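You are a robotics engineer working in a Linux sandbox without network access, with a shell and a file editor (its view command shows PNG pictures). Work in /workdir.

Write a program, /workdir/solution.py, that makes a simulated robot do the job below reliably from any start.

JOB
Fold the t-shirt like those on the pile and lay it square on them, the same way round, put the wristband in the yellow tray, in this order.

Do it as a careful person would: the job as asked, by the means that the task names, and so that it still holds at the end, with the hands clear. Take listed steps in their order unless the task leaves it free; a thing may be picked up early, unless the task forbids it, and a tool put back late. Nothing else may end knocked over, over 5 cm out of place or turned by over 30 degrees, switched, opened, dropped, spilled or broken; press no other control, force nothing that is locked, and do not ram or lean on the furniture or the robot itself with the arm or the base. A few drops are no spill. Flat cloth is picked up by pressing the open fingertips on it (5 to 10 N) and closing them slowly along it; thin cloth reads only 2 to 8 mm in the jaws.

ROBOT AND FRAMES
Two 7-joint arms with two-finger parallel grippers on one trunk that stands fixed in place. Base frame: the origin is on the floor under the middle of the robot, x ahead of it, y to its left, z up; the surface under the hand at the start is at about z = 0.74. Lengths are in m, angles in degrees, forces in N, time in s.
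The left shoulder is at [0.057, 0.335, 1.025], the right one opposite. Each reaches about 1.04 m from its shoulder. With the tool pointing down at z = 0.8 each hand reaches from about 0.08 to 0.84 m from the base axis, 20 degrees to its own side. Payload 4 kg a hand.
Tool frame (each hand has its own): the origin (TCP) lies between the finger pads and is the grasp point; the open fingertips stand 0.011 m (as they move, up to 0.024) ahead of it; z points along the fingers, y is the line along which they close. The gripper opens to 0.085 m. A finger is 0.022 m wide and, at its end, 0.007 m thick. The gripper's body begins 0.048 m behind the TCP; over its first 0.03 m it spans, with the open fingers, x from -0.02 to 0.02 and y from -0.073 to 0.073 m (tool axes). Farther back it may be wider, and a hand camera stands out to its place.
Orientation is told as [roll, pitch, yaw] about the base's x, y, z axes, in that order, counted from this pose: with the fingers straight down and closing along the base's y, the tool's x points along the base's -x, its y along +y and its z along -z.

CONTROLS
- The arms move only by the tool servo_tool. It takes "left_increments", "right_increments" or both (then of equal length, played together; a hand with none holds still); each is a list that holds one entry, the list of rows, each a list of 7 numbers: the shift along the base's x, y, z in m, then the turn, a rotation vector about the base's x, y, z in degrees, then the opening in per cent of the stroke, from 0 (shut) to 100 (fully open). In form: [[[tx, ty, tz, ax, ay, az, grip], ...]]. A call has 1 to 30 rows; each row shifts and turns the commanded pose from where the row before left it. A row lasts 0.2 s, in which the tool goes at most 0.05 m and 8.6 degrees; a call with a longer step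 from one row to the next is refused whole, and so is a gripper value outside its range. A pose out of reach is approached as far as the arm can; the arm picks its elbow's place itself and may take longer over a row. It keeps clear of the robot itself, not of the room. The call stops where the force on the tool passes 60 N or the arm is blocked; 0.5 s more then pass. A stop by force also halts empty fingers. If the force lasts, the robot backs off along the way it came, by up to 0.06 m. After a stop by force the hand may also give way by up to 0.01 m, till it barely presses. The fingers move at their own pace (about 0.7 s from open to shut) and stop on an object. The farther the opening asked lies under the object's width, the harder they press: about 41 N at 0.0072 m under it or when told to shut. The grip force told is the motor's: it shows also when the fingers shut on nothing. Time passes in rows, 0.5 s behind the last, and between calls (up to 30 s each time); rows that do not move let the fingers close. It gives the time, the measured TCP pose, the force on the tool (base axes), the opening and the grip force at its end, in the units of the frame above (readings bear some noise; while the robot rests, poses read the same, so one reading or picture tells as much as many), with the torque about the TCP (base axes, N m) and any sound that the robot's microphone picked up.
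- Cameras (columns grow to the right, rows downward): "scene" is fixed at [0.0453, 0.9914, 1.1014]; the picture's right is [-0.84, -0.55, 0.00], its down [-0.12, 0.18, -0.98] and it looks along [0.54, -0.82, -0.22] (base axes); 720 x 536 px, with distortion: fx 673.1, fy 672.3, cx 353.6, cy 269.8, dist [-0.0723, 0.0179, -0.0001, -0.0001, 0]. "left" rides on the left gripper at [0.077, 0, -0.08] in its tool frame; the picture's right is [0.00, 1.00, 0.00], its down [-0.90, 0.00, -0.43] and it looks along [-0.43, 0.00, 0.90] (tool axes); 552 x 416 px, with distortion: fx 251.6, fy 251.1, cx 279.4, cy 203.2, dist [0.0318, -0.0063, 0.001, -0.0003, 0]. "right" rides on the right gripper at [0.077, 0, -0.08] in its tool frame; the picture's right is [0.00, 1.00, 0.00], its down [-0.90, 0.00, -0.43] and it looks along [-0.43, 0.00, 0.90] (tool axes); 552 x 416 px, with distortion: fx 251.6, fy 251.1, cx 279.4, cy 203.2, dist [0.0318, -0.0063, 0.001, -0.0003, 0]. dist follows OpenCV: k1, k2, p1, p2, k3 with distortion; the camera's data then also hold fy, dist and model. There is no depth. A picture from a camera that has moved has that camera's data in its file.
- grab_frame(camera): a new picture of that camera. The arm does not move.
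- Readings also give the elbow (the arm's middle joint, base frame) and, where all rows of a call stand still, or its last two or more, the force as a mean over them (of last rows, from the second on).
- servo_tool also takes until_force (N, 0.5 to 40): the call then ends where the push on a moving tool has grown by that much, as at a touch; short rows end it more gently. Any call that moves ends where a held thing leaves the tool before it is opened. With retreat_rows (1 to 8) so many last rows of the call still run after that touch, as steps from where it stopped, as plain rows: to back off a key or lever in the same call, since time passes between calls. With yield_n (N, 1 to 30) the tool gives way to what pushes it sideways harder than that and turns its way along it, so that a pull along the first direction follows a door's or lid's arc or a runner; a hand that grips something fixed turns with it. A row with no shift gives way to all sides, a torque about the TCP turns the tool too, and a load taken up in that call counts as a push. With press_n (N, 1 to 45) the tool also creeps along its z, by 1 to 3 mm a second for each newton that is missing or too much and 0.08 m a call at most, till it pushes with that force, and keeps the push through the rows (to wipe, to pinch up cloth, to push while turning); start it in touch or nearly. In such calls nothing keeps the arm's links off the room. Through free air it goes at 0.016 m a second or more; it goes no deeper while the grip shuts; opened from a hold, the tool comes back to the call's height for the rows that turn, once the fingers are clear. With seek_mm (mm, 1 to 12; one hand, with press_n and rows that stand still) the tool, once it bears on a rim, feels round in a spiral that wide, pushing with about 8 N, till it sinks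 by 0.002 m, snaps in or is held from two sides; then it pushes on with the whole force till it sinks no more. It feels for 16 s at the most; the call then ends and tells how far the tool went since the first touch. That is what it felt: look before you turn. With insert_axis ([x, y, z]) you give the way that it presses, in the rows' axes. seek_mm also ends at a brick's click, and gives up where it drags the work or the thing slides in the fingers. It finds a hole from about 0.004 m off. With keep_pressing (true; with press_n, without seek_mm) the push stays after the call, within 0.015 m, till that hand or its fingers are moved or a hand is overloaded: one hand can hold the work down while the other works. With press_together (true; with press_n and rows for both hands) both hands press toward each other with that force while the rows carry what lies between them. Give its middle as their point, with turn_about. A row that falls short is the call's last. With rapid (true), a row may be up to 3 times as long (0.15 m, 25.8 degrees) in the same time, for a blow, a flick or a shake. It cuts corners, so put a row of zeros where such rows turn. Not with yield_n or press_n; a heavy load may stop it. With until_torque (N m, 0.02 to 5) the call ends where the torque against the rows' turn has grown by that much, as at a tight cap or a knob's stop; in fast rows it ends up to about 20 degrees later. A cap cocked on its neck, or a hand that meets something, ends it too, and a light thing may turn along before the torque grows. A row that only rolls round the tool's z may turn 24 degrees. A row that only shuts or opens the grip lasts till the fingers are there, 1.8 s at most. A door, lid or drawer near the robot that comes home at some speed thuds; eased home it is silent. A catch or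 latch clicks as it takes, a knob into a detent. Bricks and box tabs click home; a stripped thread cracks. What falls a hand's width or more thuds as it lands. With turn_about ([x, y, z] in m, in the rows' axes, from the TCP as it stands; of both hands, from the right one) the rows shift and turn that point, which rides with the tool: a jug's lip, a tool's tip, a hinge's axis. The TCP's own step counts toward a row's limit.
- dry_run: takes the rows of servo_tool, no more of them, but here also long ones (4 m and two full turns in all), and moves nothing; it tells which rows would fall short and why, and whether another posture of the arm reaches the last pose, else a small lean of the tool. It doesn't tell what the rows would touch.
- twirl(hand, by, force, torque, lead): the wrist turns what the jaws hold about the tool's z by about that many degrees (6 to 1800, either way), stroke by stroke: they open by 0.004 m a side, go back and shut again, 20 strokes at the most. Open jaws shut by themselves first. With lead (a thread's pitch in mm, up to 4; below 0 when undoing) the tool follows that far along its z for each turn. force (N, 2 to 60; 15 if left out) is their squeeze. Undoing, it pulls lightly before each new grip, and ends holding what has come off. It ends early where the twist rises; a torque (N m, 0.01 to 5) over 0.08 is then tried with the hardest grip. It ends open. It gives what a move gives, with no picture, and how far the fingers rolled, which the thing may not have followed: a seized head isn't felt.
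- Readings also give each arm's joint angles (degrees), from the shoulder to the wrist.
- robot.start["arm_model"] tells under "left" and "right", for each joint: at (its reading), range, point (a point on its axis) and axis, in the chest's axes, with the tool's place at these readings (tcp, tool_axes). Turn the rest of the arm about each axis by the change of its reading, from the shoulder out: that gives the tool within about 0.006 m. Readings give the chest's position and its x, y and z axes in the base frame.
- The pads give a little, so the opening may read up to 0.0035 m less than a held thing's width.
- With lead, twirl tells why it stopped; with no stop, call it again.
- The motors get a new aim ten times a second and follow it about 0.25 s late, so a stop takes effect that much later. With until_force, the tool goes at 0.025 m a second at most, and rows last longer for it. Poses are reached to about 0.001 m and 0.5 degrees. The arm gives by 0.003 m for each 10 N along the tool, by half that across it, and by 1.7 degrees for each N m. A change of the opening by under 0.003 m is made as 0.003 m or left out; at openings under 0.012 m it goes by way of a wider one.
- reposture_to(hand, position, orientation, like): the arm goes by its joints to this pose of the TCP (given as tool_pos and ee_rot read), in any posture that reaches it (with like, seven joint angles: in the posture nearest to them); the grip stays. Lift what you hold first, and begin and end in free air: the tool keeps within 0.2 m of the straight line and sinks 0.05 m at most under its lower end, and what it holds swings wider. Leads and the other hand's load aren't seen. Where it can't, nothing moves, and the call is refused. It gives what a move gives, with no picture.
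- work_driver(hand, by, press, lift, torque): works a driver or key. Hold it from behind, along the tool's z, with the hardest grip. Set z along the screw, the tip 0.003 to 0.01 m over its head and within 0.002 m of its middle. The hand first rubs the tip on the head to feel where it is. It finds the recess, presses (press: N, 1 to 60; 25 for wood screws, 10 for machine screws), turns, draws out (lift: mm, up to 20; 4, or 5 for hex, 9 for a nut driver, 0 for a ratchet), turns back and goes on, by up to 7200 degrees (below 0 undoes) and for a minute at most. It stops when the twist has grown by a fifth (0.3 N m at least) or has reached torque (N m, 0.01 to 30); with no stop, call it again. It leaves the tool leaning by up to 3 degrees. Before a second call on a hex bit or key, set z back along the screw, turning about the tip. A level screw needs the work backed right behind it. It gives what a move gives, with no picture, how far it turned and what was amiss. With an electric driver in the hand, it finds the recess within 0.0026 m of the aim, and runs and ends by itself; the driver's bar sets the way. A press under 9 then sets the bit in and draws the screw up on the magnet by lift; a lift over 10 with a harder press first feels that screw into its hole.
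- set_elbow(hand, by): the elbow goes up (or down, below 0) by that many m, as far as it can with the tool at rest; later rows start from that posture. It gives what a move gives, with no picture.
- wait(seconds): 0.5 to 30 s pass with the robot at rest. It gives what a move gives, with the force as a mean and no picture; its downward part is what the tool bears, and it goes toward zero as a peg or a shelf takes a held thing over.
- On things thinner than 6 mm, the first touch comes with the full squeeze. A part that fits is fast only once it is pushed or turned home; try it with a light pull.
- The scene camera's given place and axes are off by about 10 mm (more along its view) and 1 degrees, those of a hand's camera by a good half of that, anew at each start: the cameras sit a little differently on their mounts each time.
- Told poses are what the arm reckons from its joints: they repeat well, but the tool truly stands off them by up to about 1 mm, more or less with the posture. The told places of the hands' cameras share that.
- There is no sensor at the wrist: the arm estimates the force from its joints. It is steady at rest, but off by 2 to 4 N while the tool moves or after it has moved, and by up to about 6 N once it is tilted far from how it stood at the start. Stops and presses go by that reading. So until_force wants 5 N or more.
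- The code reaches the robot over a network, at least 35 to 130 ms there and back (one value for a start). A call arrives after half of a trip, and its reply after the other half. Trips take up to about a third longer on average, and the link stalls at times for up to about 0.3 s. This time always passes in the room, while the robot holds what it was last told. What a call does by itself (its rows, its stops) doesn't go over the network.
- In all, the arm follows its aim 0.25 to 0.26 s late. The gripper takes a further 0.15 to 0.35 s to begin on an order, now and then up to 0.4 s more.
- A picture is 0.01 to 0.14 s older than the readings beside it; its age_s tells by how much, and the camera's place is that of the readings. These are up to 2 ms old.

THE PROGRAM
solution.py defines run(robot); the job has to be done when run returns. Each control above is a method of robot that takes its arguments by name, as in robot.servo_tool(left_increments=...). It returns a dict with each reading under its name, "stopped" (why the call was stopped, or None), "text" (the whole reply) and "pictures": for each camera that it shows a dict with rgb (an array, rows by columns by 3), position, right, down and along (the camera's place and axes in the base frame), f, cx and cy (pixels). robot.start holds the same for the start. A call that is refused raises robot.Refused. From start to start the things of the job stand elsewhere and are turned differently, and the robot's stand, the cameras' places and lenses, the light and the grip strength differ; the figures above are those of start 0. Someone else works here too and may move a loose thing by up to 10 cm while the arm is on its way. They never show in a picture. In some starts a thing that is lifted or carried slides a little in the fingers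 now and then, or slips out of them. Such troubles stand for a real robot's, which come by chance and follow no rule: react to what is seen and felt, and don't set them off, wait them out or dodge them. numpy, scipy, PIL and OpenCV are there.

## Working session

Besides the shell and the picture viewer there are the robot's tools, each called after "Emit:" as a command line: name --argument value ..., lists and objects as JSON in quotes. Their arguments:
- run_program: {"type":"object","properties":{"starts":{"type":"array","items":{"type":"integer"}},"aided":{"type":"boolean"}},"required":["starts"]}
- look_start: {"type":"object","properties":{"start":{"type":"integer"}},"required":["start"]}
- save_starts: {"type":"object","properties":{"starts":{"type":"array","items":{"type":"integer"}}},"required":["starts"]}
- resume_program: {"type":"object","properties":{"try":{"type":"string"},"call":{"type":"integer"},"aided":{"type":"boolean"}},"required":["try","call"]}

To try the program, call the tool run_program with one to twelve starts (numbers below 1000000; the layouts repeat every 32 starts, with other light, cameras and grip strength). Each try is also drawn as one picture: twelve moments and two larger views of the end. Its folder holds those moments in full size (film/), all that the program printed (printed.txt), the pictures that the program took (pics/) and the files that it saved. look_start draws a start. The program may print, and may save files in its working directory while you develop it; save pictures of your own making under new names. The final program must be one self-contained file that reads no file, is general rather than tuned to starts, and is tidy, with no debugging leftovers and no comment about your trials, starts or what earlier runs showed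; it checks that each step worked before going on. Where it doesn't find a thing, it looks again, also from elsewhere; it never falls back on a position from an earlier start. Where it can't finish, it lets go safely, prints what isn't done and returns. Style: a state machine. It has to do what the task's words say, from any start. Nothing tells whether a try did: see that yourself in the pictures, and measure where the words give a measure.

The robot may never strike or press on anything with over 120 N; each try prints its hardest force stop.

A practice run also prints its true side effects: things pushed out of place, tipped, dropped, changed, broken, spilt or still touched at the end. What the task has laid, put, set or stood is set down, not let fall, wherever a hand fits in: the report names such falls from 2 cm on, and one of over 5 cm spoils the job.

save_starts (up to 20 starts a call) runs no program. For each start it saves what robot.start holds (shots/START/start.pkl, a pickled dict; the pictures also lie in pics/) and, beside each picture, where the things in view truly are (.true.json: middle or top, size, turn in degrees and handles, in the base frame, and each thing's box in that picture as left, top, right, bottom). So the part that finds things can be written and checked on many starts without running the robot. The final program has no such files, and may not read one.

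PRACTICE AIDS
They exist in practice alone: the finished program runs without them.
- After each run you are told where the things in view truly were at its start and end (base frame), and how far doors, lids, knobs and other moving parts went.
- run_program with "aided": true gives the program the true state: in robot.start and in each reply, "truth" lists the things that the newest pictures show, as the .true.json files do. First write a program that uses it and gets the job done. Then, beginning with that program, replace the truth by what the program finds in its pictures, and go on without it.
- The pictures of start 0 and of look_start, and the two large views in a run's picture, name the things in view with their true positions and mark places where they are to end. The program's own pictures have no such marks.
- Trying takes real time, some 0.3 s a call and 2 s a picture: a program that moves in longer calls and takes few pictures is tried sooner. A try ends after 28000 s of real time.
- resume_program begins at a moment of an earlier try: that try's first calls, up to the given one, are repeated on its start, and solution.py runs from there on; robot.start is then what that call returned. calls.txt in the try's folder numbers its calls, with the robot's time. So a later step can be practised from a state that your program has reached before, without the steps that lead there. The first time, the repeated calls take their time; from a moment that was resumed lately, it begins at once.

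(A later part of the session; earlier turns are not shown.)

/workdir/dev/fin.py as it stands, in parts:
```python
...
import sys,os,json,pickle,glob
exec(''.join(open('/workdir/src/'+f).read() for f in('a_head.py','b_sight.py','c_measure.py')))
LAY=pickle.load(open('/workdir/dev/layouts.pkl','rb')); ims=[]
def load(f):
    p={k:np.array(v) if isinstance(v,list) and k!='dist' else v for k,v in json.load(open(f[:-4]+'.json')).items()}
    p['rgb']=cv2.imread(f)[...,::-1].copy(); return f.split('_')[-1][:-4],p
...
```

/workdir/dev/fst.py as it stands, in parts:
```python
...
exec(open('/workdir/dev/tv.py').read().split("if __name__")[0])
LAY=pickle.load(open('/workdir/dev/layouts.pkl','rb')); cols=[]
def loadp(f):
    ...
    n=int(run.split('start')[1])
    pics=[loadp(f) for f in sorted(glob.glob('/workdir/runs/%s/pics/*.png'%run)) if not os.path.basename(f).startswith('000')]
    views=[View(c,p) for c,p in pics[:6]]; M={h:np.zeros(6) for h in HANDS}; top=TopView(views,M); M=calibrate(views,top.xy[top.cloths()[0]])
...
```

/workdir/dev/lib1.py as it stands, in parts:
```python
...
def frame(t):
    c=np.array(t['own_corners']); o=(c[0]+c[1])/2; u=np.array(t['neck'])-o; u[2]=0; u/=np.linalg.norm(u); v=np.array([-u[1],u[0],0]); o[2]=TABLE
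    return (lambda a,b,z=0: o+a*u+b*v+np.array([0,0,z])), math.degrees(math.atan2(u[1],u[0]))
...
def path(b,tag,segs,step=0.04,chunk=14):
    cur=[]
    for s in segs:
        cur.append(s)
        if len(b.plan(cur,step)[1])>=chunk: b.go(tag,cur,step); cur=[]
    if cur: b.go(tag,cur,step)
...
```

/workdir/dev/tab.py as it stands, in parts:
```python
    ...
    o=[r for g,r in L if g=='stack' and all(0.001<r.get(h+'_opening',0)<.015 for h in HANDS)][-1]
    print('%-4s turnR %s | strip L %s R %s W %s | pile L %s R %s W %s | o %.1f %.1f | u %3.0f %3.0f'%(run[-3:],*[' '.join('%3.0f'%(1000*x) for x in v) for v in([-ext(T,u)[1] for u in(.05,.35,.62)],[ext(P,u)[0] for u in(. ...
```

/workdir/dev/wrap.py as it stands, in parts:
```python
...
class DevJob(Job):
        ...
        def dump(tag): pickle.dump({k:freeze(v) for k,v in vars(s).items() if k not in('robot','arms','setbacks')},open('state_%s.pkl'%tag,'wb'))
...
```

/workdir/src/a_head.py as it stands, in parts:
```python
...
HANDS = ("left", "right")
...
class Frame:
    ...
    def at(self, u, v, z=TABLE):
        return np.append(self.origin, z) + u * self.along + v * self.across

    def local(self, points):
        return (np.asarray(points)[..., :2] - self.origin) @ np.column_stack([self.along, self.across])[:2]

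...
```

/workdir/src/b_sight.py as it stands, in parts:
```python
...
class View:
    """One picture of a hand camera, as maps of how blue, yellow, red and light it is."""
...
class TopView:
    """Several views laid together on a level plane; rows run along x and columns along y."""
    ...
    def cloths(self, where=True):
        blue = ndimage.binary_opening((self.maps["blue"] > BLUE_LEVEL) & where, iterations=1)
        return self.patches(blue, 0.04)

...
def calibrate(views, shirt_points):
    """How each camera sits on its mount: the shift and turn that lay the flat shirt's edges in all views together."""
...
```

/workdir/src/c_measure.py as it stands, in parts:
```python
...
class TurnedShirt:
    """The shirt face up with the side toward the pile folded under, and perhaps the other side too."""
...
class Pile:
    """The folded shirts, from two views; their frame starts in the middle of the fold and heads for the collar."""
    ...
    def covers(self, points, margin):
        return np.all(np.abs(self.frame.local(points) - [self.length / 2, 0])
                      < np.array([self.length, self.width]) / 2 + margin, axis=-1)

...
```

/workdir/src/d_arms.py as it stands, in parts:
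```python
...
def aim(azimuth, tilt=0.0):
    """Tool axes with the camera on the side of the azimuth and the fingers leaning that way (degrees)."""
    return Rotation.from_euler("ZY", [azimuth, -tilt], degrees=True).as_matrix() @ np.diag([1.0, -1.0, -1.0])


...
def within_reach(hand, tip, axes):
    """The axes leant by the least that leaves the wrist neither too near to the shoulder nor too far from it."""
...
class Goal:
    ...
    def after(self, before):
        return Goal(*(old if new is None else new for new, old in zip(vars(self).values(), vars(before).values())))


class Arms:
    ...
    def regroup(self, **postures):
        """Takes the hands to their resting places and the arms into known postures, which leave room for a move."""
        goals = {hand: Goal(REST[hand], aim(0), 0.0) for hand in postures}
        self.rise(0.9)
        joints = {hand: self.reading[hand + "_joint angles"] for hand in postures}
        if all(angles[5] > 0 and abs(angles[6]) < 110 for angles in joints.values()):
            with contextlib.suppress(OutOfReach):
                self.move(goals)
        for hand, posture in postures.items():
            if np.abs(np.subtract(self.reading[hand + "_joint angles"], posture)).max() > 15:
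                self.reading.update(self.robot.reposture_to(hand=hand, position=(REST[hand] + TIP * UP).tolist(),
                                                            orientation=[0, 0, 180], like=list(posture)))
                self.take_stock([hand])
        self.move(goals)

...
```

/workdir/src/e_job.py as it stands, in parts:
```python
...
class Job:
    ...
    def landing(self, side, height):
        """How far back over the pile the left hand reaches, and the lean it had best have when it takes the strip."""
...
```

Emit:
run_program --starts '[1028,1041,1053,1036,1030,1034,1024,1025,1026,1029,1033,1045]'

```text
start 1028: the program ran to its end; ended at 273 s after 159 calls; force stops 0; side effects: none; picture: runs/041_start1028/film.png
truly, at the start (base frame, m): blue antistatic t-shirt middle [0.56, 0.155, 0.741], its own corners (two of the hem, then the upper outer ends) [[0.213, -0.075, 0.697], [0.217, 0.414, 0.716], [0.756, 0.51, 0.741], [0.727, -0.214, 0.741]], the middle of its top edge [0.872, 0.143, 0.742], 100% lying open; wristband middle [0.468, 0.57, 0.75], turned -70.0 degrees; yellow tray top [0.695, -0.36, 0.744], turned -90.0 degrees; folded blue t-shirt middle [0.429, -0.406, 0.769], turned -87.0 degrees; yellow tray middle [0.695, -0.36, 0.752], turned -90.0 degrees; folded blue t-shirt middle [0.446, -0.41, 0.749], turned -90.0 degrees
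truly, at the end (base frame, m): blue antistatic t-shirt middle [0.421, -0.407, 0.792], its own corners (two of the hem, then the upper outer ends) [[0.543, -0.356, 0.805], [0.592, -0.502, 0.784], [0.51, -0.439, 0.784], [0.514, -0.409, 0.8]], the middle of its top edge [0.589, -0.393, 0.783], 28% lying open; wristband middle [0.699, -0.356, 0.754], turned -161.0 degrees; yellow tray top [0.695, -0.36, 0.744], turned -90.0 degrees; folded blue t-shirt middle [0.429, -0.406, 0.769], turned -87.0 degrees; folded blue t-shirt middle [0.446, -0.41, 0.749], turned -90.0 degrees; yellow tray middle [0.695, -0.36, 0.752], turned -90.0 degrees
The job is done.

start 1041: the program ran to its end; ended at 279 s after 168 calls; force stops 0; side effects: none; picture: runs/041_start1041/film.png
truly, at the start (base frame, m): blue antistatic t-shirt middle [0.566, 0.114, 0.741], its own corners (two of the hem, then the upper outer ends) [[0.214, -0.115, 0.702], [0.216, 0.377, 0.725], [0.764, 0.468, 0.741], [0.731, -0.256, 0.741]], the middle of its top edge [0.878, 0.1, 0.742], 100% lying open; wristband middle [0.691, 0.598, 0.75], turned 48.0 degrees; yellow tray top [0.695, -0.41, 0.744], turned -90.0 degrees; folded blue t-shirt middle [0.42, -0.442, 0.769], turned -89.0 degrees
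truly, at the end (base frame, m): blue antistatic t-shirt middle [0.399, -0.448, 0.793], its own corners (two of the hem, then the upper outer ends) [[0.533, -0.383, 0.79], [0.548, -0.486, 0.781], [0.475, -0.461, 0.793], [0.481, -0.497, 0.809]], the middle of its top edge [0.575, -0.462, 0.781], 27% lying open; wristband middle [0.693, -0.409, 0.754], turned -29.0 degrees; yellow tray top [0.695, -0.41, 0.744], turned -90.0 degrees; folded blue t-shirt middle [0.42, -0.442, 0.769], turned -89.0 degrees; folded blue t-shirt middle [0.438, -0.449, 0.749], turned -92.0 degrees
Setback in RELAY_BAND: a move was stopped: stopped in row 21 (left hand): the held thing left the tool; the commanded pose is now the measured one
The job is done.

start 1053: the program ran to its end; ended at 270 s after 159 calls; force stops 0; side effects: none; picture: runs/041_start1053/film.png
truly, at the start (base frame, m): blue antistatic t-shirt middle [0.588, 0.189, 0.742], its own corners (two of the hem, then the upper outer ends) [[0.221, -0.054, 0.732], [0.225, 0.443, 0.74], [0.776, 0.548, 0.742], [0.763, -0.175, 0.741]], the middle of its top edge [0.901, 0.184, 0.742], 100% lying open; wristband middle [0.629, 0.682, 0.75], turned 34.0 degrees; yellow tray top [0.695, -0.36, 0.744], turned -90.0 degrees
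truly, at the end (base frame, m): blue antistatic t-shirt middle [0.421, -0.415, 0.792], its own corners (two of the hem, then the upper outer ends) [[0.564, -0.342, 0.792], [0.577, -0.492, 0.784], [0.508, -0.44, 0.785], [0.525, -0.418, 0.8]], the middle of its top edge [0.597, -0.417, 0.781], 29% lying open; wristband middle [0.696, -0.359, 0.754], turned -60.0 degrees; yellow tray top [0.695, -0.36, 0.744], turned -90.0 degrees; folded blue t-shirt middle [0.427, -0.416, 0.769], turned -89.0 degrees; folded blue t-shirt middle [0.445, -0.423, 0.749], turned -91.0 degrees; yellow tray middle [0.695, -0.36, 0.752], turned -90.0 degrees
The job is done.

start 1036: the program ran to its end; ended at 292 s after 177 calls; force stops 0; side effects: none; picture: runs/041_start1036/film.png
truly, at the start (base frame, m): blue antistatic t-shirt middle [0.6, 0.17, 0.742], its own corners (two of the hem, then the upper outer ends) [[0.233, -0.079, 0.742], [0.233, 0.419, 0.741], [0.783, 0.532, 0.742], [0.782, -0.192, 0.741]], the middle of its top edge [0.913, 0.17, 0.742], 100% lying open; wristband middle [0.617, 0.714, 0.75], turned 97.0 degrees; yellow tray top [0.695, -0.31, 0.744], turned -90.0 degrees; folded blue t-shirt middle [0.426, -0.344, 0.769], turned -89.0 degrees; folded blue t-shirt middle [0.444, -0.351, 0.749], turned -92.0 degrees
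truly, at the end (base frame, m): blue antistatic t-shirt middle [0.41, -0.346, 0.792], its own corners (two of the hem, then the upper outer ends) [[0.554, -0.295, 0.786], [0.573, -0.46, 0.789], [0.487, -0.406, 0.784], [0.522, -0.33, 0.796]], the middle of its top edge [0.586, -0.35, 0.781], 28% lying open; wristband middle [0.695, -0.308, 0.754], turned -3.0 degrees; yellow tray top [0.695, -0.31, 0.744], turned -90.0 degrees; folded blue t-shirt middle [0.426, -0.344, 0.769], turned -89.0 degrees; folded blue t-shirt middle [0.444, -0.351, 0.749], turned -92.0 degrees; yellow tray middle [0.695, -0.31, 0.752], turned -90.0 degrees
Setback in RELAY_BAND: a move was stopped: stopped in row 6 (left hand): the held thing left the tool; the commanded pose is now the measured one
Setback in TAKE_BAND: the wristband is not in the fingers
The job is done.

start 1030: the program ran to its end; ended at 270 s after 154 calls; force stops 0; side effects: none; picture: runs/041_start1030/film.png
truly, at the start (base frame, m): blue antistatic t-shirt middle [0.65, -0.03, 0.742], its own corners (two of the hem, then the upper outer ends) [[0.283, -0.279, 0.742], [0.283, 0.219, 0.741], [0.833, 0.332, 0.742], [0.832, -0.392, 0.741]], the middle of its top edge [0.963, -0.03, 0.742], 100% lying open; wristband middle [0.684, 0.442, 0.75], turned 74.0 degrees; yellow tray top [0.745, -0.51, 0.744], turned -90.0 degrees; folded blue t-shirt middle [0.477, -0.568, 0.769], turned -87.0 degrees; folded blue t-shirt middle [0.493, -0.572, 0.749], turned -89.0 degrees
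truly, at the end (base frame, m): blue antistatic t-shirt middle [0.46, -0.574, 0.792], its own corners (two of the hem, then the upper outer ends) [[0.61, -0.499, 0.783], [0.618, -0.634, 0.781], [0.547, -0.612, 0.784], [0.552, -0.567, 0.799]], the middle of its top edge [0.632, -0.566, 0.781], 28% lying open; wristband middle [0.747, -0.511, 0.754], turned 2.0 degrees
Setback in TAKE_BAND: the wristband is not in the fingers
The job is done.

start 1034: the program ran to its end; ended at 246 s after 135 calls; force stops 0; side effects: none; picture: runs/041_start1034/film.png
truly, at the start (base frame, m): blue antistatic t-shirt middle [0.578, 0.15, 0.742], its own corners (two of the hem, then the upper outer ends) [[0.213, -0.101, 0.742], [0.209, 0.396, 0.742], [0.758, 0.513, 0.741], [0.763, -0.21, 0.741]], the middle of its top edge [0.886, 0.152, 0.742], 100% lying open; wristband middle [0.593, 0.582, 0.75], turned 6.0 degrees; yellow tray top [0.645, -0.36, 0.744], turned -90.0 degrees
truly, at the end (base frame, m): blue antistatic t-shirt middle [0.355, -0.421, 0.791], its own corners (two of the hem, then the upper outer ends) [[0.502, -0.358, 0.788], [0.527, -0.508, 0.781], [0.442, -0.468, 0.784], [0.456, -0.425, 0.799]], the middle of its top edge [0.527, -0.416, 0.781], 28% lying open; wristband middle [0.647, -0.362, 0.754], turned -78.0 degrees; yellow tray top [0.645, -0.36, 0.744], turned -90.0 degrees; folded blue t-shirt middle [0.371, -0.42, 0.769], turned -88.0 degrees; yellow tray middle [0.645, -0.36, 0.752], turned -90.0 degrees; folded blue t-shirt middle [0.389, -0.426, 0.749], turned -91.0 degrees
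The job is done.

start 1024: the program ran to its end; ended at 244 s after 134 calls; force stops 0; side effects: none; picture: runs/041_start1024/film.png
truly, at the start (base frame, m): blue antistatic t-shirt middle [0.6, 0.02, 0.742], its own corners (two of the hem, then the upper outer ends) [[0.233, -0.229, 0.742], [0.233, 0.269, 0.741], [0.783, 0.382, 0.742], [0.782, -0.342, 0.741]], the middle of its top edge [0.913, 0.02, 0.742], 100% lying open; wristband middle [0.669, 0.464, 0.75], turned -173.0 degrees; yellow tray top [0.695, -0.46, 0.744], turned -90.0 degrees; folded blue t-shirt middle [0.427, -0.516, 0.769], turned -89.0 degrees; yellow tray middle [0.695, -0.46, 0.752], turned -90.0 degrees; folded blue t-shirt middle [0.445, -0.523, 0.749], turned -91.0 degrees
truly, at the end (base frame, m): blue antistatic t-shirt middle [0.421, -0.517, 0.793], its own corners (two of the hem, then the upper outer ends) [[0.561, -0.455, 0.793], [0.583, -0.61, 0.784], [0.513, -0.548, 0.79], [0.512, -0.535, 0.805]], the middle of its top edge [0.593, -0.506, 0.781], 29% lying open; wristband middle [0.697, -0.459, 0.754], turned 115.0 degrees; yellow tray top [0.695, -0.46, 0.744], turned -90.0 degrees
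The job is done.

start 1025: the program ran to its end; ended at 239 s after 135 calls; force stops 0; side effects: none; picture: runs/041_start1025/film.png
truly, at the start (base frame, m): blue antistatic t-shirt middle [0.55, 0.02, 0.742], its own corners (two of the hem, then the upper outer ends) [[0.183, -0.229, 0.742], [0.183, 0.269, 0.741], [0.733, 0.382, 0.742], [0.732, -0.342, 0.741]], the middle of its top edge [0.863, 0.02, 0.742], 100% lying open; wristband middle [0.692, 0.493, 0.75], turned -129.0 degrees; yellow tray top [0.645, -0.46, 0.744], turned -90.0 degrees; yellow tray middle [0.645, -0.46, 0.752], turned -90.0 degrees; folded blue t-shirt middle [0.377, -0.516, 0.769], turned -89.0 degrees; folded blue t-shirt middle [0.395, -0.523, 0.749], turned -91.0 degrees
truly, at the end (base frame, m): blue antistatic t-shirt middle [0.364, -0.513, 0.791], its own corners (two of the hem, then the upper outer ends) [[0.497, -0.471, 0.792], [0.542, -0.626, 0.781], [0.456, -0.544, 0.784], [0.452, -0.523, 0.795]], the middle of its top edge [0.528, -0.494, 0.781], 28% lying open; wristband middle [0.65, -0.457, 0.754], turned 157.0 degrees; yellow tray top [0.645, -0.46, 0.744], turned -90.0 degrees
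The job is done.

start 1026: the program ran to its end; ended at 332 s after 200 calls; force stops 0; side effects: none; picture: runs/041_start1026/film.png
truly, at the start (base frame, m): blue antistatic t-shirt middle [0.586, 0.022, 0.742], its own corners (two of the hem, then the upper outer ends) [[0.226, -0.237, 0.742], [0.212, 0.261, 0.742], [0.759, 0.389, 0.742], [0.779, -0.333, 0.741]], the middle of its top edge [0.891, 0.032, 0.742], 100% lying open; wristband middle [0.463, 0.432, 0.75], turned 4.0 degrees; yellow tray top [0.645, -0.51, 0.744], turned -90.0 degrees; yellow tray middle [0.645, -0.51, 0.752], turned -90.0 degrees; folded blue t-shirt middle [0.377, -0.566, 0.769], turned -89.0 degrees
truly, at the end (base frame, m): blue antistatic t-shirt middle [0.365, -0.566, 0.793], its own corners (two of the hem, then the upper outer ends) [[0.506, -0.529, 0.789], [0.541, -0.629, 0.781], [0.446, -0.588, 0.785], [0.47, -0.552, 0.805]], the middle of its top edge [0.527, -0.558, 0.781], 27% lying open; wristband middle [0.646, -0.501, 0.754], turned -61.0 degrees; yellow tray top [0.645, -0.499, 0.744], turned -91.0 degrees
Setback in TURN_OVER: the cloth stays on the table
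Setback in PUT_BAND: a move was stopped: stopped in row 11 (right hand): the held thing left the tool; the commanded pose is now the measured one
The job is done.

start 1029: the program ran to its end; ended at 243 s after 144 calls; force stops 0; side effects: none; picture: runs/041_start1029/film.png
truly, at the start (base frame, m): blue antistatic t-shirt middle [0.571, 0.05, 0.742], its own corners (two of the hem, then the upper outer ends) [[0.201, -0.194, 0.742], [0.207, 0.303, 0.742], [0.758, 0.41, 0.742], [0.749, -0.314, 0.741]], the middle of its top edge [0.882, 0.046, 0.742], 100% lying open; wristband middle [0.722, 0.492, 0.75], turned -14.0 degrees; yellow tray top [0.645, -0.46, 0.744], turned -90.0 degrees; yellow tray middle [0.645, -0.46, 0.752], turned -90.0 degrees; folded blue t-shirt middle [0.377, -0.516, 0.769], turned -89.0 degrees; folded blue t-shirt middle [0.395, -0.523, 0.749], turned -91.0 degrees
truly, at the end (base frame, m): blue antistatic t-shirt middle [0.37, -0.52, 0.791], its own corners (two of the hem, then the upper outer ends) [[0.516, -0.451, 0.784], [0.544, -0.627, 0.788], [0.45, -0.55, 0.784], [0.471, -0.521, 0.8]], the middle of its top edge [0.536, -0.518, 0.781], 29% lying open; wristband middle [0.647, -0.461, 0.754], turned -89.0 degrees; yellow tray top [0.645, -0.46, 0.744], turned -90.0 degrees
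Setback in RELAY_BAND: a move was stopped: stopped in row 18 (left hand): the held thing left the tool; the commanded pose is now the measured one
The job is done.

start 1033: the program ran to its end; ended at 229 s after 134 calls; force stops 0; side effects: none; picture: runs/041_start1033/film.png
truly, at the start (base frame, m): blue antistatic t-shirt middle [0.611, 0.209, 0.742], its own corners (two of the hem, then the upper outer ends) [[0.236, -0.027, 0.742], [0.252, 0.47, 0.742], [0.805, 0.565, 0.742], [0.781, -0.158, 0.741]], the middle of its top edge [0.924, 0.199, 0.742], 100% lying open; wristband middle [0.617, 0.583, 0.75], turned -103.0 degrees; yellow tray top [0.695, -0.31, 0.744], turned -90.0 degrees
truly, at the end (base frame, m): blue antistatic t-shirt middle [0.419, -0.369, 0.792], its own corners (two of the hem, then the upper outer ends) [[0.562, -0.29, 0.787], [0.58, -0.461, 0.781], [0.5, -0.395, 0.784], [0.531, -0.351, 0.797]], the middle of its top edge [0.596, -0.375, 0.781], 29% lying open; wristband middle [0.695, -0.309, 0.754], turned 180.0 degrees; yellow tray top [0.695, -0.31, 0.744], turned -90.0 degrees; folded blue t-shirt middle [0.427, -0.366, 0.769], turned -89.0 degrees; folded blue t-shirt middle [0.445, -0.373, 0.749], turned -91.0 degrees; yellow tray middle [0.695, -0.31, 0.752], turned -90.0 degrees
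The job is done.

start 1045: the program ran to its end; ended at 241 s after 134 calls; force stops 0; side effects: none; picture: runs/041_start1045/film.png
truly, at the start (base frame, m): blue antistatic t-shirt middle [0.6, -0.03, 0.742], its own corners (two of the hem, then the upper outer ends) [[0.233, -0.279, 0.742], [0.233, 0.219, 0.741], [0.783, 0.332, 0.742], [0.782, -0.392, 0.741]], the middle of its top edge [0.913, -0.03, 0.742], 100% lying open; wristband middle [0.619, 0.416, 0.75], turned 150.0 degrees; yellow tray top [0.695, -0.51, 0.744], turned -90.0 degrees; yellow tray middle [0.695, -0.51, 0.752], turned -90.0 degrees; folded blue t-shirt middle [0.427, -0.566, 0.769], turned -89.0 degrees; folded blue t-shirt middle [0.445, -0.573, 0.749], turned -91.0 degrees
truly, at the end (base frame, m): blue antistatic t-shirt middle [0.422, -0.569, 0.791], its own corners (two of the hem, then the upper outer ends) [[0.571, -0.481, 0.795], [0.597, -0.672, 0.781], [0.503, -0.608, 0.784], [0.518, -0.569, 0.795]], the middle of its top edge [0.596, -0.579, 0.781], 29% lying open; wristband middle [0.697, -0.509, 0.754], turned 89.0 degrees
The job is done.
```

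```bash
cd /workdir && cp solution.py dev/old/clean041.py && cp -r src dev/old/src041 && python3 dev/fin.py view/fin.png $(ls runs|grep ^041)
```

```text
1024 L0  edges(front right back left)  +2  +2  +4 +14 | size L,W  +2 +11 | out L,R +10  +6 | emblem  +5 | turn +1.7 | grown 32
1025 L1  edges(front right back left)  -9  +1  -2 +14 | size L,W  +7 +13 | out L,R  +7  +8 | emblem  +9 | turn +1.7 | grown 23
1026 L2  edges(front right back left)  +1  +8 -10  +4 | size L,W -11  -5 | out L,R +11  +5 | emblem  -2 | turn +2.8 | grown 35
1028 L4  edges(front right back left)  +2  -3  +0 +16 | size L,W  -2 +19 | out L,R +12  +8 | emblem  +5 | turn +1.3 | grown 27
1029 L5  edges(front right back left)  -3  -8  +1 +20 | size L,W  +4 +28 | out L,R +17  +7 | emblem  -5 | turn +2.6 | grown 23
1030 L6  edges(front right back left)  -4  -3  -8  -0 | size L,W  -4  +3 | out L,R  +5  +9 | emblem  -3 | turn -0.1 | grown 30
1033 L9  edges(front right back left)  -3 -10 +10 +10 | size L,W +14 +19 | out L,R +12 +10 | emblem  -5 | turn +0.5 | grown 25
1034 L10 edges(front right back left)  -9  +4  -8 +14 | size L,W  +1 +10 | out L,R +14  +5 | emblem  +3 | turn +1.7 | grown 26
1036 L12 edges(front right back left)  -8  -1  -6  +2 | size L,W  +2  +3 | out L,R  +2  +5 | emblem  +3 | turn -0.4 | grown 22
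1041 L17 edges(front right back left)  -7  +5  -4  -6 | size L,W  +3 -11 | out L,R  +3  +6 | emblem -16 | turn -0.7 | grown 29
1045 L21 edges(front right back left)  +4 -11  +4  +4 | size L,W  +0 +15 | out L,R  +3 +15 | emblem -15 | turn -1.4 | grown 28
1053 L29 edges(front right back left)  -2  +5  +9 +19 | size L,W +11 +15 | out L,R +15  +2 | emblem  -7 | turn +3.1 | grown 24
```

View /workdir/view/fin.png

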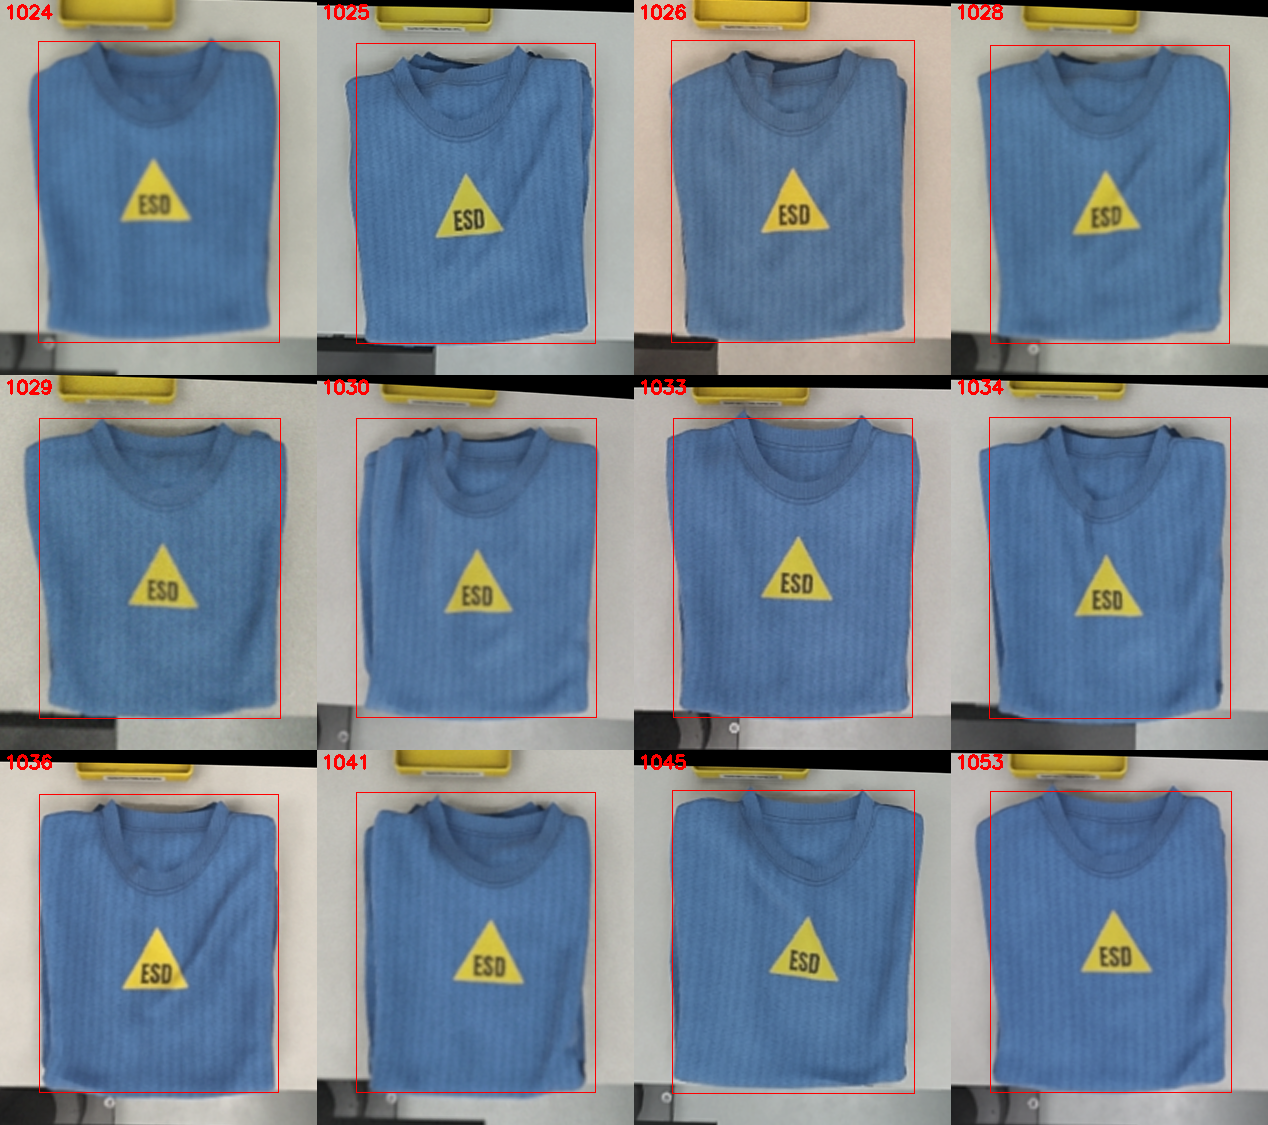

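```bash
cd /workdir && python3 - <<'E'
import json,glob
f=sorted(glob.glob('shots/0/**/*.true.json',recursive=True))
for x in f:
    print(x); d=json.load(open(x))
    print(json.dumps(d)[:1800])
E
python3 dev/fin.py view/fin39.png $(ls runs|grep ^039); ls dev; cat dev/wid.py; cat dev/wrap.py; cat dev/cfg.py; cat dev/build.sh
```

```text
shots/0/pics/000_left.true.json
{"time_s": 0.0, "things": [{"name": "blue antistatic t-shirt", "centre": [0.6, 0.02, 0.742], "corners": [[0.773, 0.392, 0.742], [0.233, 0.269, 0.741], [0.233, -0.229, 0.742], [0.773, -0.352, 0.742]], "top_z": 0.746, "own_corners": [[0.233, -0.229, 0.742], [0.233, 0.269, 0.741], [0.783, 0.382, 0.742], [0.782, -0.342, 0.741]], "lies_open": 1.0, "neck": [0.913, 0.02, 0.742], "box": [-11, 203, 99, 399]}, {"name": "wristband", "centre": [0.669, 0.464, 0.75], "size": [0.054, 0.058, 0.02], "yaw": -173.0, "tilt": 0, "foot_top_z": [0.74, 0.76], "box": [165, 294, 179, 322]}, {"name": "yellow tray", "top": [0.695, -0.46, 0.744], "size": [0.138, 0.098], "yaw": -90.0}, {"name": "folded blue t-shirt", "centre": [0.427, -0.516, 0.769], "size": [0.286, 0.372, 0.02], "yaw": -89.0, "tilt": 0, "foot_top_z": [0.76, 0.779]}, {"name": "yellow tray", "centre": [0.695, -0.46, 0.752], "size": [0.15, 0.11, 0.024], "yaw": -90.0, "tilt": 0, "foot_top_z": [0.74, 0.764]}]}
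shots/0/pics/000_right.true.json
{"time_s": 0.0, "things": [{"name": "blue antistatic t-shirt", "centre": [0.6, 0.02, 0.742], "corners": [[0.773, 0.392, 0.742], [0.233, 0.269, 0.741], [0.233, -0.229, 0.742], [0.773, -0.352, 0.742]], "top_z": 0.746, "own_corners": [[0.233, -0.229, 0.742], [0.233, 0.269, 0.741], [0.783, 0.382, 0.742], [0.782, -0.342, 0.741]], "lies_open": 1.0, "neck": [0.913, 0.02, 0.742], "box": [186, -14, 568, 340]}, {"name": "wristband", "centre": [0.669, 0.464, 0.75], "size": [0.054, 0.058, 0.02], "yaw": -173.0, "tilt": 0, "foot_top_z": [0.74, 0.76]}, {"name": "yellow tray", "top": [0.695, -0.46, 0.744], "size": [0.138, 0.098], "yaw": -90.0}, {"name": "folded blue t-shirt", "centre": [0.427, -0.516, 0.769], "size": [0.286, 0.372, 0.02], "yaw": -89.0, "tilt": 0, "foot_top_z": [0.76, 0.779], "box": [-10, -15, 139, 204]}, {"name": "yellow tray", "centre": [0.695, -0.46, 0.752], "size": [0.15, 0.11, 0.024], "yaw": -90.0, "tilt": 0, "foot_top_z": [0.74, 0.764], "box": [53, 215, 162, 276]}]}
shots/0/pics/000_scene.true.json
{"time_s": 0.0, "things": [{"name": "blue antistatic t-shirt", "centre": [0.6, 0.02, 0.742], "corners": [[0.773, 0.392, 0.742], [0.233, 0.269, 0.741], [0.233, -0.229, 0.742], [0.773, -0.352, 0.742]], "top_z": 0.746, "own_corners": [[0.233, -0.229, 0.742], [0.233, 0.269, 0.741], [0.783, 0.382, 0.742], [0.782, -0.342, 0.741]], "lies_open": 1.0, "neck": [0.913, 0.02, 0.742], "box": [144, 279, 631, 444]}, {"name": "wristband", "centre": [0.669, 0.464, 0.75], "size": [0.054, 0.058, 0.02], "yaw": -173.0, "tilt": 0, "foot_top_z": [0.74, 0.76], "box": [133, 395, 179, 431]}, {"name": "yellow tray", "top": [0.695, -0.46, 0.744], "size": [0.138, 0.098], "yaw": -90.0}, {"name": "folded blue t-shirt", "centre": [0.427, -0.516, 0.769], "size": [0.286,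 0.372, 0.02], "yaw": -89.0, "tilt": 0, "foot_top_z": [0.76, 0.779], "box": [480, 254, 657, 298]}, {"name": "yellow tray", "centre": [0.695, -0.46, 0.752], "size": [0.15, 0.11, 0.024], "yaw": -90.0, "tilt": 0, "foot_top_z": [0.74, 0.764], "box": [414, 259, 480, 284]}]}
900 L4  edges(front right back left)  -4  -9  +5  -1 | size L,W  +8  +8 | out L,R  +6  +5 | emblem -19 | turn +0.1 | grown 26
903 L7  edges(front right back left)  -0  -0  +0  +7 | size L,W  +0  +7 | out L,R  +9 +10 | emblem  -2 | turn +0.4 | grown 31
904 L8  edges(front right back left)  -3  -0  +9  +8 | size L,W +13  +9 | out L,R  +7  +3 | emblem -10 | turn +0.4 | grown 28
906 L10 edges(front right back left)  -5 -16  +1  +8 | size L,W  +7 +23 | out L,R  +8  +8 | emblem -18 | turn -0.4 | grown 21
907 L11 edges(front right back left)  -0  +2  +0  +5 | size L,W  +0  +3 | out L,R  +5  +4 | emblem  +0 | turn +1.6 | grown 27
910 L14 edges(front right back left)  -7  +0  -8 +12 | size L,W  -0 +12 | out L,R  +7  +4 | emblem  -1 | turn +0.9 | grown 30
913 L17 edges(front right back left)  -6 -14  -8  +5 | size L,W  -2 +19 | out L,R  +5 +10 | emblem  -8 | turn -1.4 | grown 26
916 L20 edges(front right back left)  -6  -6  -2 +13 | size L,W  +4 +19 | out L,R +10  +9 | emblem  +5 | turn +1.1 | grown 15
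920 L24 edges(front right back left)  -1  -3  -0  +7 | size L,W  +1 +10 | out L,R  +6  +3 | emblem  -2 | turn +0.4 | grown 27
923 L27 edges(front right back left)  -2  +6  +3 +11 | size L,W  +5  +6 | out L,R +14  +4 | emblem  +6 | turn +0.7 | grown 25
925 L29 edges(front right back left)  +1  +5  +2  -5 | size L,W  +1 -10 | out L,R  +3  +3 | emblem  -9 | turn -0.4 | grown 25
927 L31 edges(front right back left)  +0  -6 +10 +15 | size L,W +10 +21 | out L,R  +9  +9 | emblem  -5 | turn +1.1 | grown 31
ba.py
bandpos.py
bp.py
build.sh
cfg.py
cfg_band.py
drw.py
exp3.py
exp4.py
fake.py
fake2.py
fin.py
fst.py
hm.py
j.py
kin.py
ksim.py
kv.py
layouts.pkl
letgo.py
lib0.py
lib1.py
maps.py
met.py
mont.py
old
pole.py
probe_head.py
ptop.py
reg.py
rep.sh
skew.py
sn.py
snp.py
tab.py
ten.py
texts.py
tickets
traydbg.py
tv.py
vis.py
wid.py
wrap.py
import glob,pickle,numpy as np,re,sys
np.set_printoptions(precision=2,suppress=True,linewidth=200)
R=[]
for d in sorted(sum([glob.glob('runs/%s*'%a) for a in sys.argv[1:]],[])):
    try: s0,a,b=[pickle.load(open(d+'/state_%s.pkl'%k,'rb')) for k in('survey','turn_over','tuck_side')]
    except Exception: continue
    if not b['shirt'][2]['narrow']: continue
    n=int(d.split('start')[1].split('_')[0]); h=a['half_width']; A=a['shirt'][2]; B=b['shirt'][2]; f=s0['flat'][2]
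    L=pickle.load(open(d+'/log.pkl','rb'))
    def hold(t): 
        o=[r for g,r in L if g==t and all(0.001<r.get(h+'_opening',0)<.015 for h in('left','right'))]; return [o[0][h+'_opening'] for h in('left','right')]
    row=[*[-A['right']@[1,u]-h for u in(.05,.35,.65)],*[-B['right']@[1,u]-h for u in(.05,.35,.65)],*[B['left']@[1,u]-h for u in(.05,.35,.65)],(B['left']-B['right'])@[1,.35]-2*h]
    ex=[n%32,f['frame'][2]['origin'][0],f['frame'][2]['origin'][1],f['frame'][2]['heading'],A['frame'][2]['origin'][1],A['frame'][2]['heading'],B['frame'][2]['heading'],f['width'],f['cuff'],*hold('turn_over'),*hold('tuck_side')]
    R.append([1000*x for x in row]+ex)
    print(d[5:].replace('_start',' '),'L%-2d'%(n%32),' '.join('%+3.0f'%(1000*x)+' |'*(i%3==2) for i,x in enumerate(row)),'| x %.2f y %.2f yaw %+.1f y1 %+.2f yaw1 %+.1f yaw2 %+.1f W %.3f cuff %.3f'%tuple(ex[1:9]),np.array(ex[9:])*1000)
R=np.array(R); print(R.mean(0)); print(R.std(0)); C=np.corrcoef(R.T); print(C[[1,4,7,9]])


import os, pickle, time, traceback
def start_no(): return int(os.getcwd().split('start')[-1].split('_')[0])
def freeze(o):
    if type(o).__name__ in('Frame','FlatShirt','Pile','TurnedShirt','Footprint'): return ('__obj__',type(o).__name__,{k:freeze(v) for k,v in vars(o).items()})
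    return o
def thaw(o):
    if isinstance(o,tuple) and len(o)==3 and isinstance(o[0],str) and o[0]=='__obj__':
        x=object.__new__(globals()[o[1]]); vars(x).update({k:thaw(v) for k,v in o[2].items()}); return x
    return o
class Spy:
    """logs calls"""
    def __init__(s,robot):
        s.r=robot; s.Refused=robot.Refused; s.log=[]; s.f=open('trace.txt','w'); s.t0=time.time(); s.start=robot.start
        s.log.append(('start',s.start)); s.tag=''; s.calls=0
    def say(s,*a): print(*a,file=s.f,flush=True)
    def __getattr__(s,name):
        def call(**kw):
            r=dict(getattr(s.r,name)(**kw)); s.calls+=1
            if name=='servo_tool' and SNAP and s.tag=='stack' and all(0.001<r[h+'_opening']<0.015 for h in HANDS):
                r['snaps']={c:s.r.grab_frame(camera=c)['pictures'][c] for c in SNAP}; s.calls+=len(SNAP)
            r['calls']=s.calls
            s.log.append((s.tag,r))
            if name in('servo_tool','reposture_to'):
                n=len([v for k,v in kw.items() if 'incr' in k][0][0]) if name=='servo_tool' else -1
                s.say('#%d/%d %s n=%d t=%.1f wall=%.0f'%(len(s.log)-1,s.calls,s.tag,n,r.get('time_s',-1),time.time()-s.t0),r.get('stopped') or '',' | '.join(l for l in r['text'].split('\n') if ':' not in l[:34] and 'joints allow' not in l))
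                for h in HANDS:
                    if h+'_increments' in kw or kw.get('hand')==h: s.say('    ',h[0],r[h+'_tool_pos'],'F',r[h+'_force'],'o',r[h+'_opening'],r[h+'_finger_force'],np.round(r.get(h+'_joint angles')).astype(int))
            return r
        return call
    def save(s): pickle.dump(s.log,open('log.pkl','wb'))
class DevJob(Job):
    prev=None
    def look_at_pile(s,state,middle):
        p=Job.look_at_pile(s,state,middle)
        if state is State.CHECK_PILE: s.stacked=p
        return p
    def step(s,state):
        spy=s.robot; np.set_printoptions(precision=3,suppress=True,linewidth=200)
        spy.tag=tag={State.INSPECT:s.prev,State.CHECK_PILE:'stack'}.get(state) or state.value
        if state in(State.TURN_OVER,State.TUCK_SIDE): s.prev=state.value
        nxt=Job.step(s,state)
        spy.say('==',state.name,'->',nxt.name,'call',spy.calls,'stray %.4f'%getattr(s,'stray',0),'top %.4f'%(s.pile.top if s.pile else 0),'%.4f'%s.stacked.top if hasattr(s,'stacked') else '')
        def dump(tag): pickle.dump({k:freeze(v) for k,v in vars(s).items() if k not in('robot','arms','setbacks')},open('state_%s.pkl'%tag,'wb'))
        dump(tag); pickle.dump(s.mounts,open('mounts.pkl','wb'))
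        scan={State.STACK:'scan_strip',State.TUCK_SIDE:'scan_turned'}.get(nxt) if state is State.INSPECT else 'scan_pile' if state is State.CHECK_PILE else None
        if scan in SCANS: spy.tag=scan; globals()[scan](s); dump(scan)
        return State.DONE if nxt.value==STOP else nxt
def run(robot):
    spy=Spy(robot); V=dict(VARIANT(start_no())); spy.say(V)
    for k,v in V.items():
        assert k in globals(),k; globals()[k]=v
    try: DevJob(spy).work()
    except Exception: spy.say(traceback.format_exc()); print(traceback.format_exc()[-400:])
    finally: spy.save()
def scan(job,c,z,xs):
    for i,dx in enumerate(xs):
        for dy in (-0.11,-0.04,0.03,0.11)[::1-2*(i%2)]:
            job.arms.move({'right':Goal((c[0]+dx,c[1]+dy,z),aim(0,10),0.0)}); r=job.robot.grab_frame(camera='right')
def scan_pile(job): scan(job,job.pile.frame.at(.18,0),1.03,(-0.15,0.02))
def scan_strip(job):
    job.arms.move({'left':Goal((0.5,0.35,1.1))}); scan(job,job.shirt.frame.at(.35,0),1.0,(-0.27,-0.04,0.17))
    job.arms.regroup(left=ELBOW_UP,right=ELBOW_UP)
def scan_turned(job): scan_strip(job)
SNAP=(); SCANS=(); STOP=None
def VARIANT(n): return {}
SCANS=(); SNAP=(); STOP='tuck_side'
def VARIANT(n): return dict(DRAW=[(0.085,0.2,0.03,0.001),(0.07,0.14,0.03,0.001),(0.11,0.24,0.03,0.001)][n//32%3])
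#!/bin/bash
# build.sh [cfg.py]: with a cfg the dev wrapper is added
cd /workdir; rm -rf dev/tickets; mkdir dev/tickets
if [ -n "$1" ]; then cat src/[a-e]_*.py dev/wrap.py "$1" > solution.py; else cat src/*.py > solution.py; fi
python3 -m py_compile solution.py && rm -rf __pycache__
```

```bash
cd /workdir && cat dev/fst.py; cat > dev/fl.py <<'E'
"""fl.py prefixes...: strip + final edges per run, cached in dev/fl.pkl"""
import sys,os,json,pickle,glob
exec(''.join(open('/workdir/src/'+f).read() for f in('a_head.py','b_sight.py','c_measure.py','d_arms.py','e_job.py')))
LAY=pickle.load(open('/workdir/dev/layouts.pkl','rb'))
C=pickle.load(open('/workdir/dev/fl.pkl','rb')) if os.path.exists('/workdir/dev/fl.pkl') else {}
def load(f):
    p={k:np.array(v) if isinstance(v,list) and k!='dist' else v for k,v in json.load(open(f[:-4]+'.json')).items()}
    p['rgb']=cv2.imread(f)[...,::-1].copy(); return f.split('_')[-1][:-4],p
def one(run):
    n=int(run.split('start')[1]); lay=LAY[n%32]
    pics=[load(f) for f in sorted(glob.glob('/workdir/runs/%s/pics/*.png'%run)) if not os.path.basename(f).startswith('000')]
    views=[View(c,p) for c,p in pics[:6]]; M={h:np.zeros(6) for h in HANDS}; top=TopView(views,M); M=calibrate(views,top.xy[top.cloths()[0]])
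    idx=[i for i,(c,p) in enumerate(pics) if c=='right' and p['position'][2]>1.325]
    V=lambda i:View(*pics[i])
    before=Pile([V(idx[-3]),V(idx[-4])],M,np.array(lay['pile'][:2])); after=Pile([V(idx[-1]),V(idx[-2])],M,before.middle)
    top=TopView([V(i) for i in range(idx[-4]-4,idx[-4])],M)
    class F: width=.498; length=2*before.length-.01
    m=[m for m in top.cloths(~before.covers(top.xy,.012))][0]; S=TurnedShirt(top,m,F); SP=S.frame.local(S.outline)
    P=before.frame.local(after.outline)
    ed=lambda P,us:np.array([[s*(s*P[np.abs(P[:,0]-u)<.01,1]).max() for u in us] for s in(1,-1)])
    job=object.__new__(Job); job.pile=before
    hang=F.length-(F.length-.032)/2-.0325
    back,lean=job.landing(.075,.778+hang+.045)
    tip=before.frame.at(back,.075,.778+hang+.045); f=within_reach('left',tip,aim(before.frame.heading-90,lean))[:,2]
    return dict(n=n,pile=before.middle,pw=before.width,lean=lean,land=math.degrees(math.atan2(-f[1],-f[2])),back=back,strip=ed(SP,[.05,.33,.5,.63]),fin=ed(P,[.04,.12,.2,.27,.32]),
        sl=S.left,sr=S.right,hem=S.hem,L=F.length)
for run in sorted(r for a in sys.argv[1:] for r in os.listdir('/workdir/runs') if r.startswith(a)):
    if run not in C:
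        try: C[run]=one(run)
        except Exception as e: print(run,repr(e)); continue
        pickle.dump(C,open('/workdir/dev/fl.pkl','wb'))
R=sorted(((r,d) for r,d in C.items() if r[:3] in sys.argv[1:]),key=lambda x:x[1]['land'])
j=lambda x:' '.join('%3.0f'%(1000*abs(y)) for y in x)
for r,d in R: print(r[:3],'%4d L%-2d'%(d['n'],d['n']%32),'pile %.2f %.2f w%3.0f'%(*d['pile'],1000*d['pw']),'lean %2.0f %2.0f'%(d['lean'],d['land']),'| strip L',j(d['strip'][0]),' R',j(d['strip'][1]),'| fin L',j(d['fin'][0]),' R',j(d['fin'][1]))
print('mean strip',1000*np.mean([d['strip'] for r,d in R],0).round(3),'\nfin',1000*np.mean([d['fin'] for r,d in R],0).round(3),'\nsd',1000*np.std([d['fin'] for r,d in R],0).round(3))
E
timeout 570 python3 dev/fl.py 034 039 041
```

```text
"""fst.py out runs...: top views after turn_over and tuck_side, and the pile, from a clean run's pictures"""
import sys,os,json,pickle,glob
exec(open('/workdir/dev/tv.py').read().split("if __name__")[0])
LAY=pickle.load(open('/workdir/dev/layouts.pkl','rb')); cols=[]
def loadp(f):
    p={k:np.array(v) if isinstance(v,list) and k!='dist' else v for k,v in json.load(open(f[:-4]+'.json')).items()}
    p['rgb']=cv2.imread(f)[...,::-1].copy(); return f.split('_')[-1][:-4],p
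for run in sys.argv[2:]:
    n=int(run.split('start')[1])
    pics=[loadp(f) for f in sorted(glob.glob('/workdir/runs/%s/pics/*.png'%run)) if not os.path.basename(f).startswith('000')]
    views=[View(c,p) for c,p in pics[:6]]; M={h:np.zeros(6) for h in HANDS}; top=TopView(views,M); M=calibrate(views,top.xy[top.cloths()[0]])
    col=[]
    for part,W in((pics[10:14],.56),(pics[16:20],.42)):
        c=np.mean([p['position'] for _,p in part],0); im,f=rgbtop(part,M,c[0]+.05,c[1]+(.03 if W>.5 else 0),.8,W,res=.0014)
        g=im.astype('f4'); im=np.clip((g-40)*1.6,0,255).astype('u1'); cv2.putText(im,str(n),(4,18),0,.6,(0,0,255),2); col.append(im)
    cols.append(np.hstack(col))
cols+=[cols[0]*0]*(len(cols)%2); cv2.imwrite(sys.argv[1],np.vstack([np.hstack(cols[i:i+2]) for i in range(0,len(cols),2)]))
034_start812 Setback("no shirt's front shows on top of the pile")
034  825 L25 pile 0.38 -0.37 w276 lean 20 38 | strip L 145 136 131 133  R 141 138 135 135 | fin L 138 145 145 154 155  R 142 144 149 148 149
041 1036 L12 pile 0.42 -0.34 w277 lean 20 39 | strip L 151 134 124 127  R 143 141 135 130 | fin L 140 143 144 145 144  R 140 139 144 143 142
041 1033 L9  pile 0.42 -0.37 w277 lean 20 41 | strip L 143 134 126 129  R 135 137 131 131 | fin L 135 137 145 152 151  R 138 141 147 152 151
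041 1034 L10 pile 0.37 -0.42 w276 lean 20 43 | strip L 143 136 128 131  R 137 135 129 128 | fin L 134 141 145 154 157  R 135 135 136 140 141
039  906 L10 pile 0.37 -0.42 w280 lean 20 43 | strip L 142 139 132 135  R 145 139 133 131 | fin L 134 138 148 150 151  R 145 148 158 161 157
041 1028 L4  pile 0.43 -0.41 w276 lean 20 45 | strip L 142 136 131 131  R 136 132 130 125 | fin L 134 140 149 155 158  R 135 138 141 147 143
039  900 L4  pile 0.43 -0.41 w277 lean 20 46 | strip L 146 130 132 140  R 142 130 119 112 | fin L 130 134 143 142 134  R 141 147 152 153 150
034  815 L15 pile 0.43 -0.41 w277 lean 21 47 | strip L 147 142 137 139  R 150 135 130 126 | fin L 142 144 152 158 157  R 146 144 148 156 149
039  923 L27 pile 0.37 -0.45 w276 lean 22 47 | strip L 141 135 131 137  R 137 133 131 133 | fin L 138 136 144 150 153  R 132 133 138 138 137
039  907 L11 pile 0.43 -0.41 w276 lean 21 47 | strip L 145 138 137 144  R 148 137 128 124 | fin L 137 140 148 145 144  R 142 138 138 141 140
041 1053 L29 pile 0.43 -0.42 w276 lean 21 47 | strip L 142 139 137 140  R 146 131 122 115 | fin L 141 139 152 160 161  R 139 139 141 140 137
039  916 L20 pile 0.37 -0.45 w276 lean 23 48 | strip L 142 133 129 136  R 142 133 130 130 | fin L 131 136 147 148 154  R 140 136 145 150 148
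039  925 L29 pile 0.43 -0.42 w277 lean 22 48 | strip L 147 136 131 135  R 140 133 121 111 | fin L 132 139 135 136 135  R 136 137 139 138 135
034  818 L18 pile 0.38 -0.47 w275 lean 24 50 | strip L 138 134 130 134  R 135 127 127 124 | fin L 132 137 147 154 154  R 132 135 141 144 146
041 1041 L17 pile 0.42 -0.44 w276 lean 24 50 | strip L 138 134 133 134  R 138 125 117 111 | fin L 130 135 133 134 133  R 132 130 137 140 137
039  913 L17 pile 0.42 -0.44 w277 lean 24 51 | strip L 146 137 133 140  R 145 139 137 133 | fin L 139 143 148 143 141  R 144 145 154 159 158
039  904 L8  pile 0.37 -0.47 w278 lean 25 51 | strip L 148 141 136 140  R 146 137 129 127 | fin L 142 144 149 150 141  R 142 141 146 148 149
039  920 L24 pile 0.42 -0.48 w279 lean 30 56 | strip L 148 139 134 137  R 142 139 138 137 | fin L 139 146 146 150 150  R 142 145 148 148 140
034  816 L16 pile 0.37 -0.51 w278 lean 31 56 | strip L 145 141 139 141  R 143 135 126 122 | fin L 139 142 149 150 150  R 143 146 151 156 154
039  927 L31 pile 0.47 -0.45 w277 lean 30 57 | strip L 146 142 137 141  R 147 139 130 127 | fin L 143 145 153 157 157  R 143 146 148 154 155
041 1025 L1  pile 0.38 -0.51 w276 lean 32 58 | strip L 139 135 135 138  R 139 128 125 126 | fin L 136 144 152 153 156  R 134 130 138 143 140
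034  828 L28 pile 0.38 -0.52 w276 lean 32 58 | strip L 139 132 126 131  R 137 130 124 121 | fin L 132 141 145 148 133  R 134 131 139 144 145
039  910 L14 pile 0.38 -0.52 w276 lean 33 58 | strip L 141 134 131 136  R 141 134 130 128 | fin L 136 144 150 155 152  R 133 138 144 145 146
039  903 L7  pile 0.38 -0.52 w277 lean 33 58 | strip L 138 133 129 135  R 138 131 126 123 | fin L 136 139 149 151 144  R 130 133 139 146 146
041 1029 L5  pile 0.38 -0.52 w278 lean 33 58 | strip L 147 135 130 137  R 139 139 135 134 | fin L 133 136 152 161 163  R 143 142 148 153 154
034  813 L13 pile 0.47 -0.48 w277 lean 33 62 | strip L 148 138 132 134  R 147 141 134 129 | fin L 140 148 151 147 145  R 145 145 148 145 135
041 1024 L0  pile 0.43 -0.52 w275 lean 33 62 | strip L 145 137 133 135  R 145 134 125 120 | fin L 133 141 150 157 152  R 133 134 140 144 140
034  832 L0  pile 0.43 -0.52 w276 lean 33 63 | strip L 138 131 127 131  R 135 134 125 119 | fin L 134 140 144 151 151  R 140 140 142 147 144
041 1026 L2  pile 0.38 -0.57 w277 lean 33 66 | strip L 137 131 130 140  R 136 131 127 123 | fin L 128 133 143 146 141  R 134 134 133 138 135
034  834 L2  pile 0.37 -0.57 w281 lean 33 67 | strip L 135 136 132 140  R 147 131 127 123 | fin L 133 135 137 139 138  R 132 139 147 150 153
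034  821 L21 pile 0.42 -0.57 w276 lean 33 71 | strip L 139 132 129 136  R 135 132 128 122 | fin L 133 138 142 141 140  R 131 139 144 150 149
041 1045 L21 pile 0.43 -0.57 w277 lean 33 72 | strip L 143 143 139 144  R 148 136 127 121 | fin L 144 146 145 147 144  R 137 140 148 155 158
041 1030 L6  pile 0.47 -0.57 w278 lean 33 75 | strip L 145 132 127 130  R 137 133 129 126 | fin L 132 138 143 139 134  R 135 137 143 147 147
034  830 L30 pile 0.42 -0.58 w277 lean 33 75 | strip L 136 135 131 134  R 143 130 124 121 | fin L 130 137 140 137 134  R 138 139 143 145 142
034  838 L6  pile 0.47 -0.57 w281 lean 33 75 | strip L 146 138 133 137  R 147 137 125 119 | fin L 143 139 145 146 141  R 138 144 150 150 148
mean strip [[ 143.  136.  132.  136.]
 [-142. -134. -128. -125.]] 
fin [[ 136.  140.  146.  149.  147.]
 [-138. -139. -144. -147. -146.]] 
sd [[4. 4. 5. 7. 9.]
 [5. 5. 6. 6. 7.]]
```

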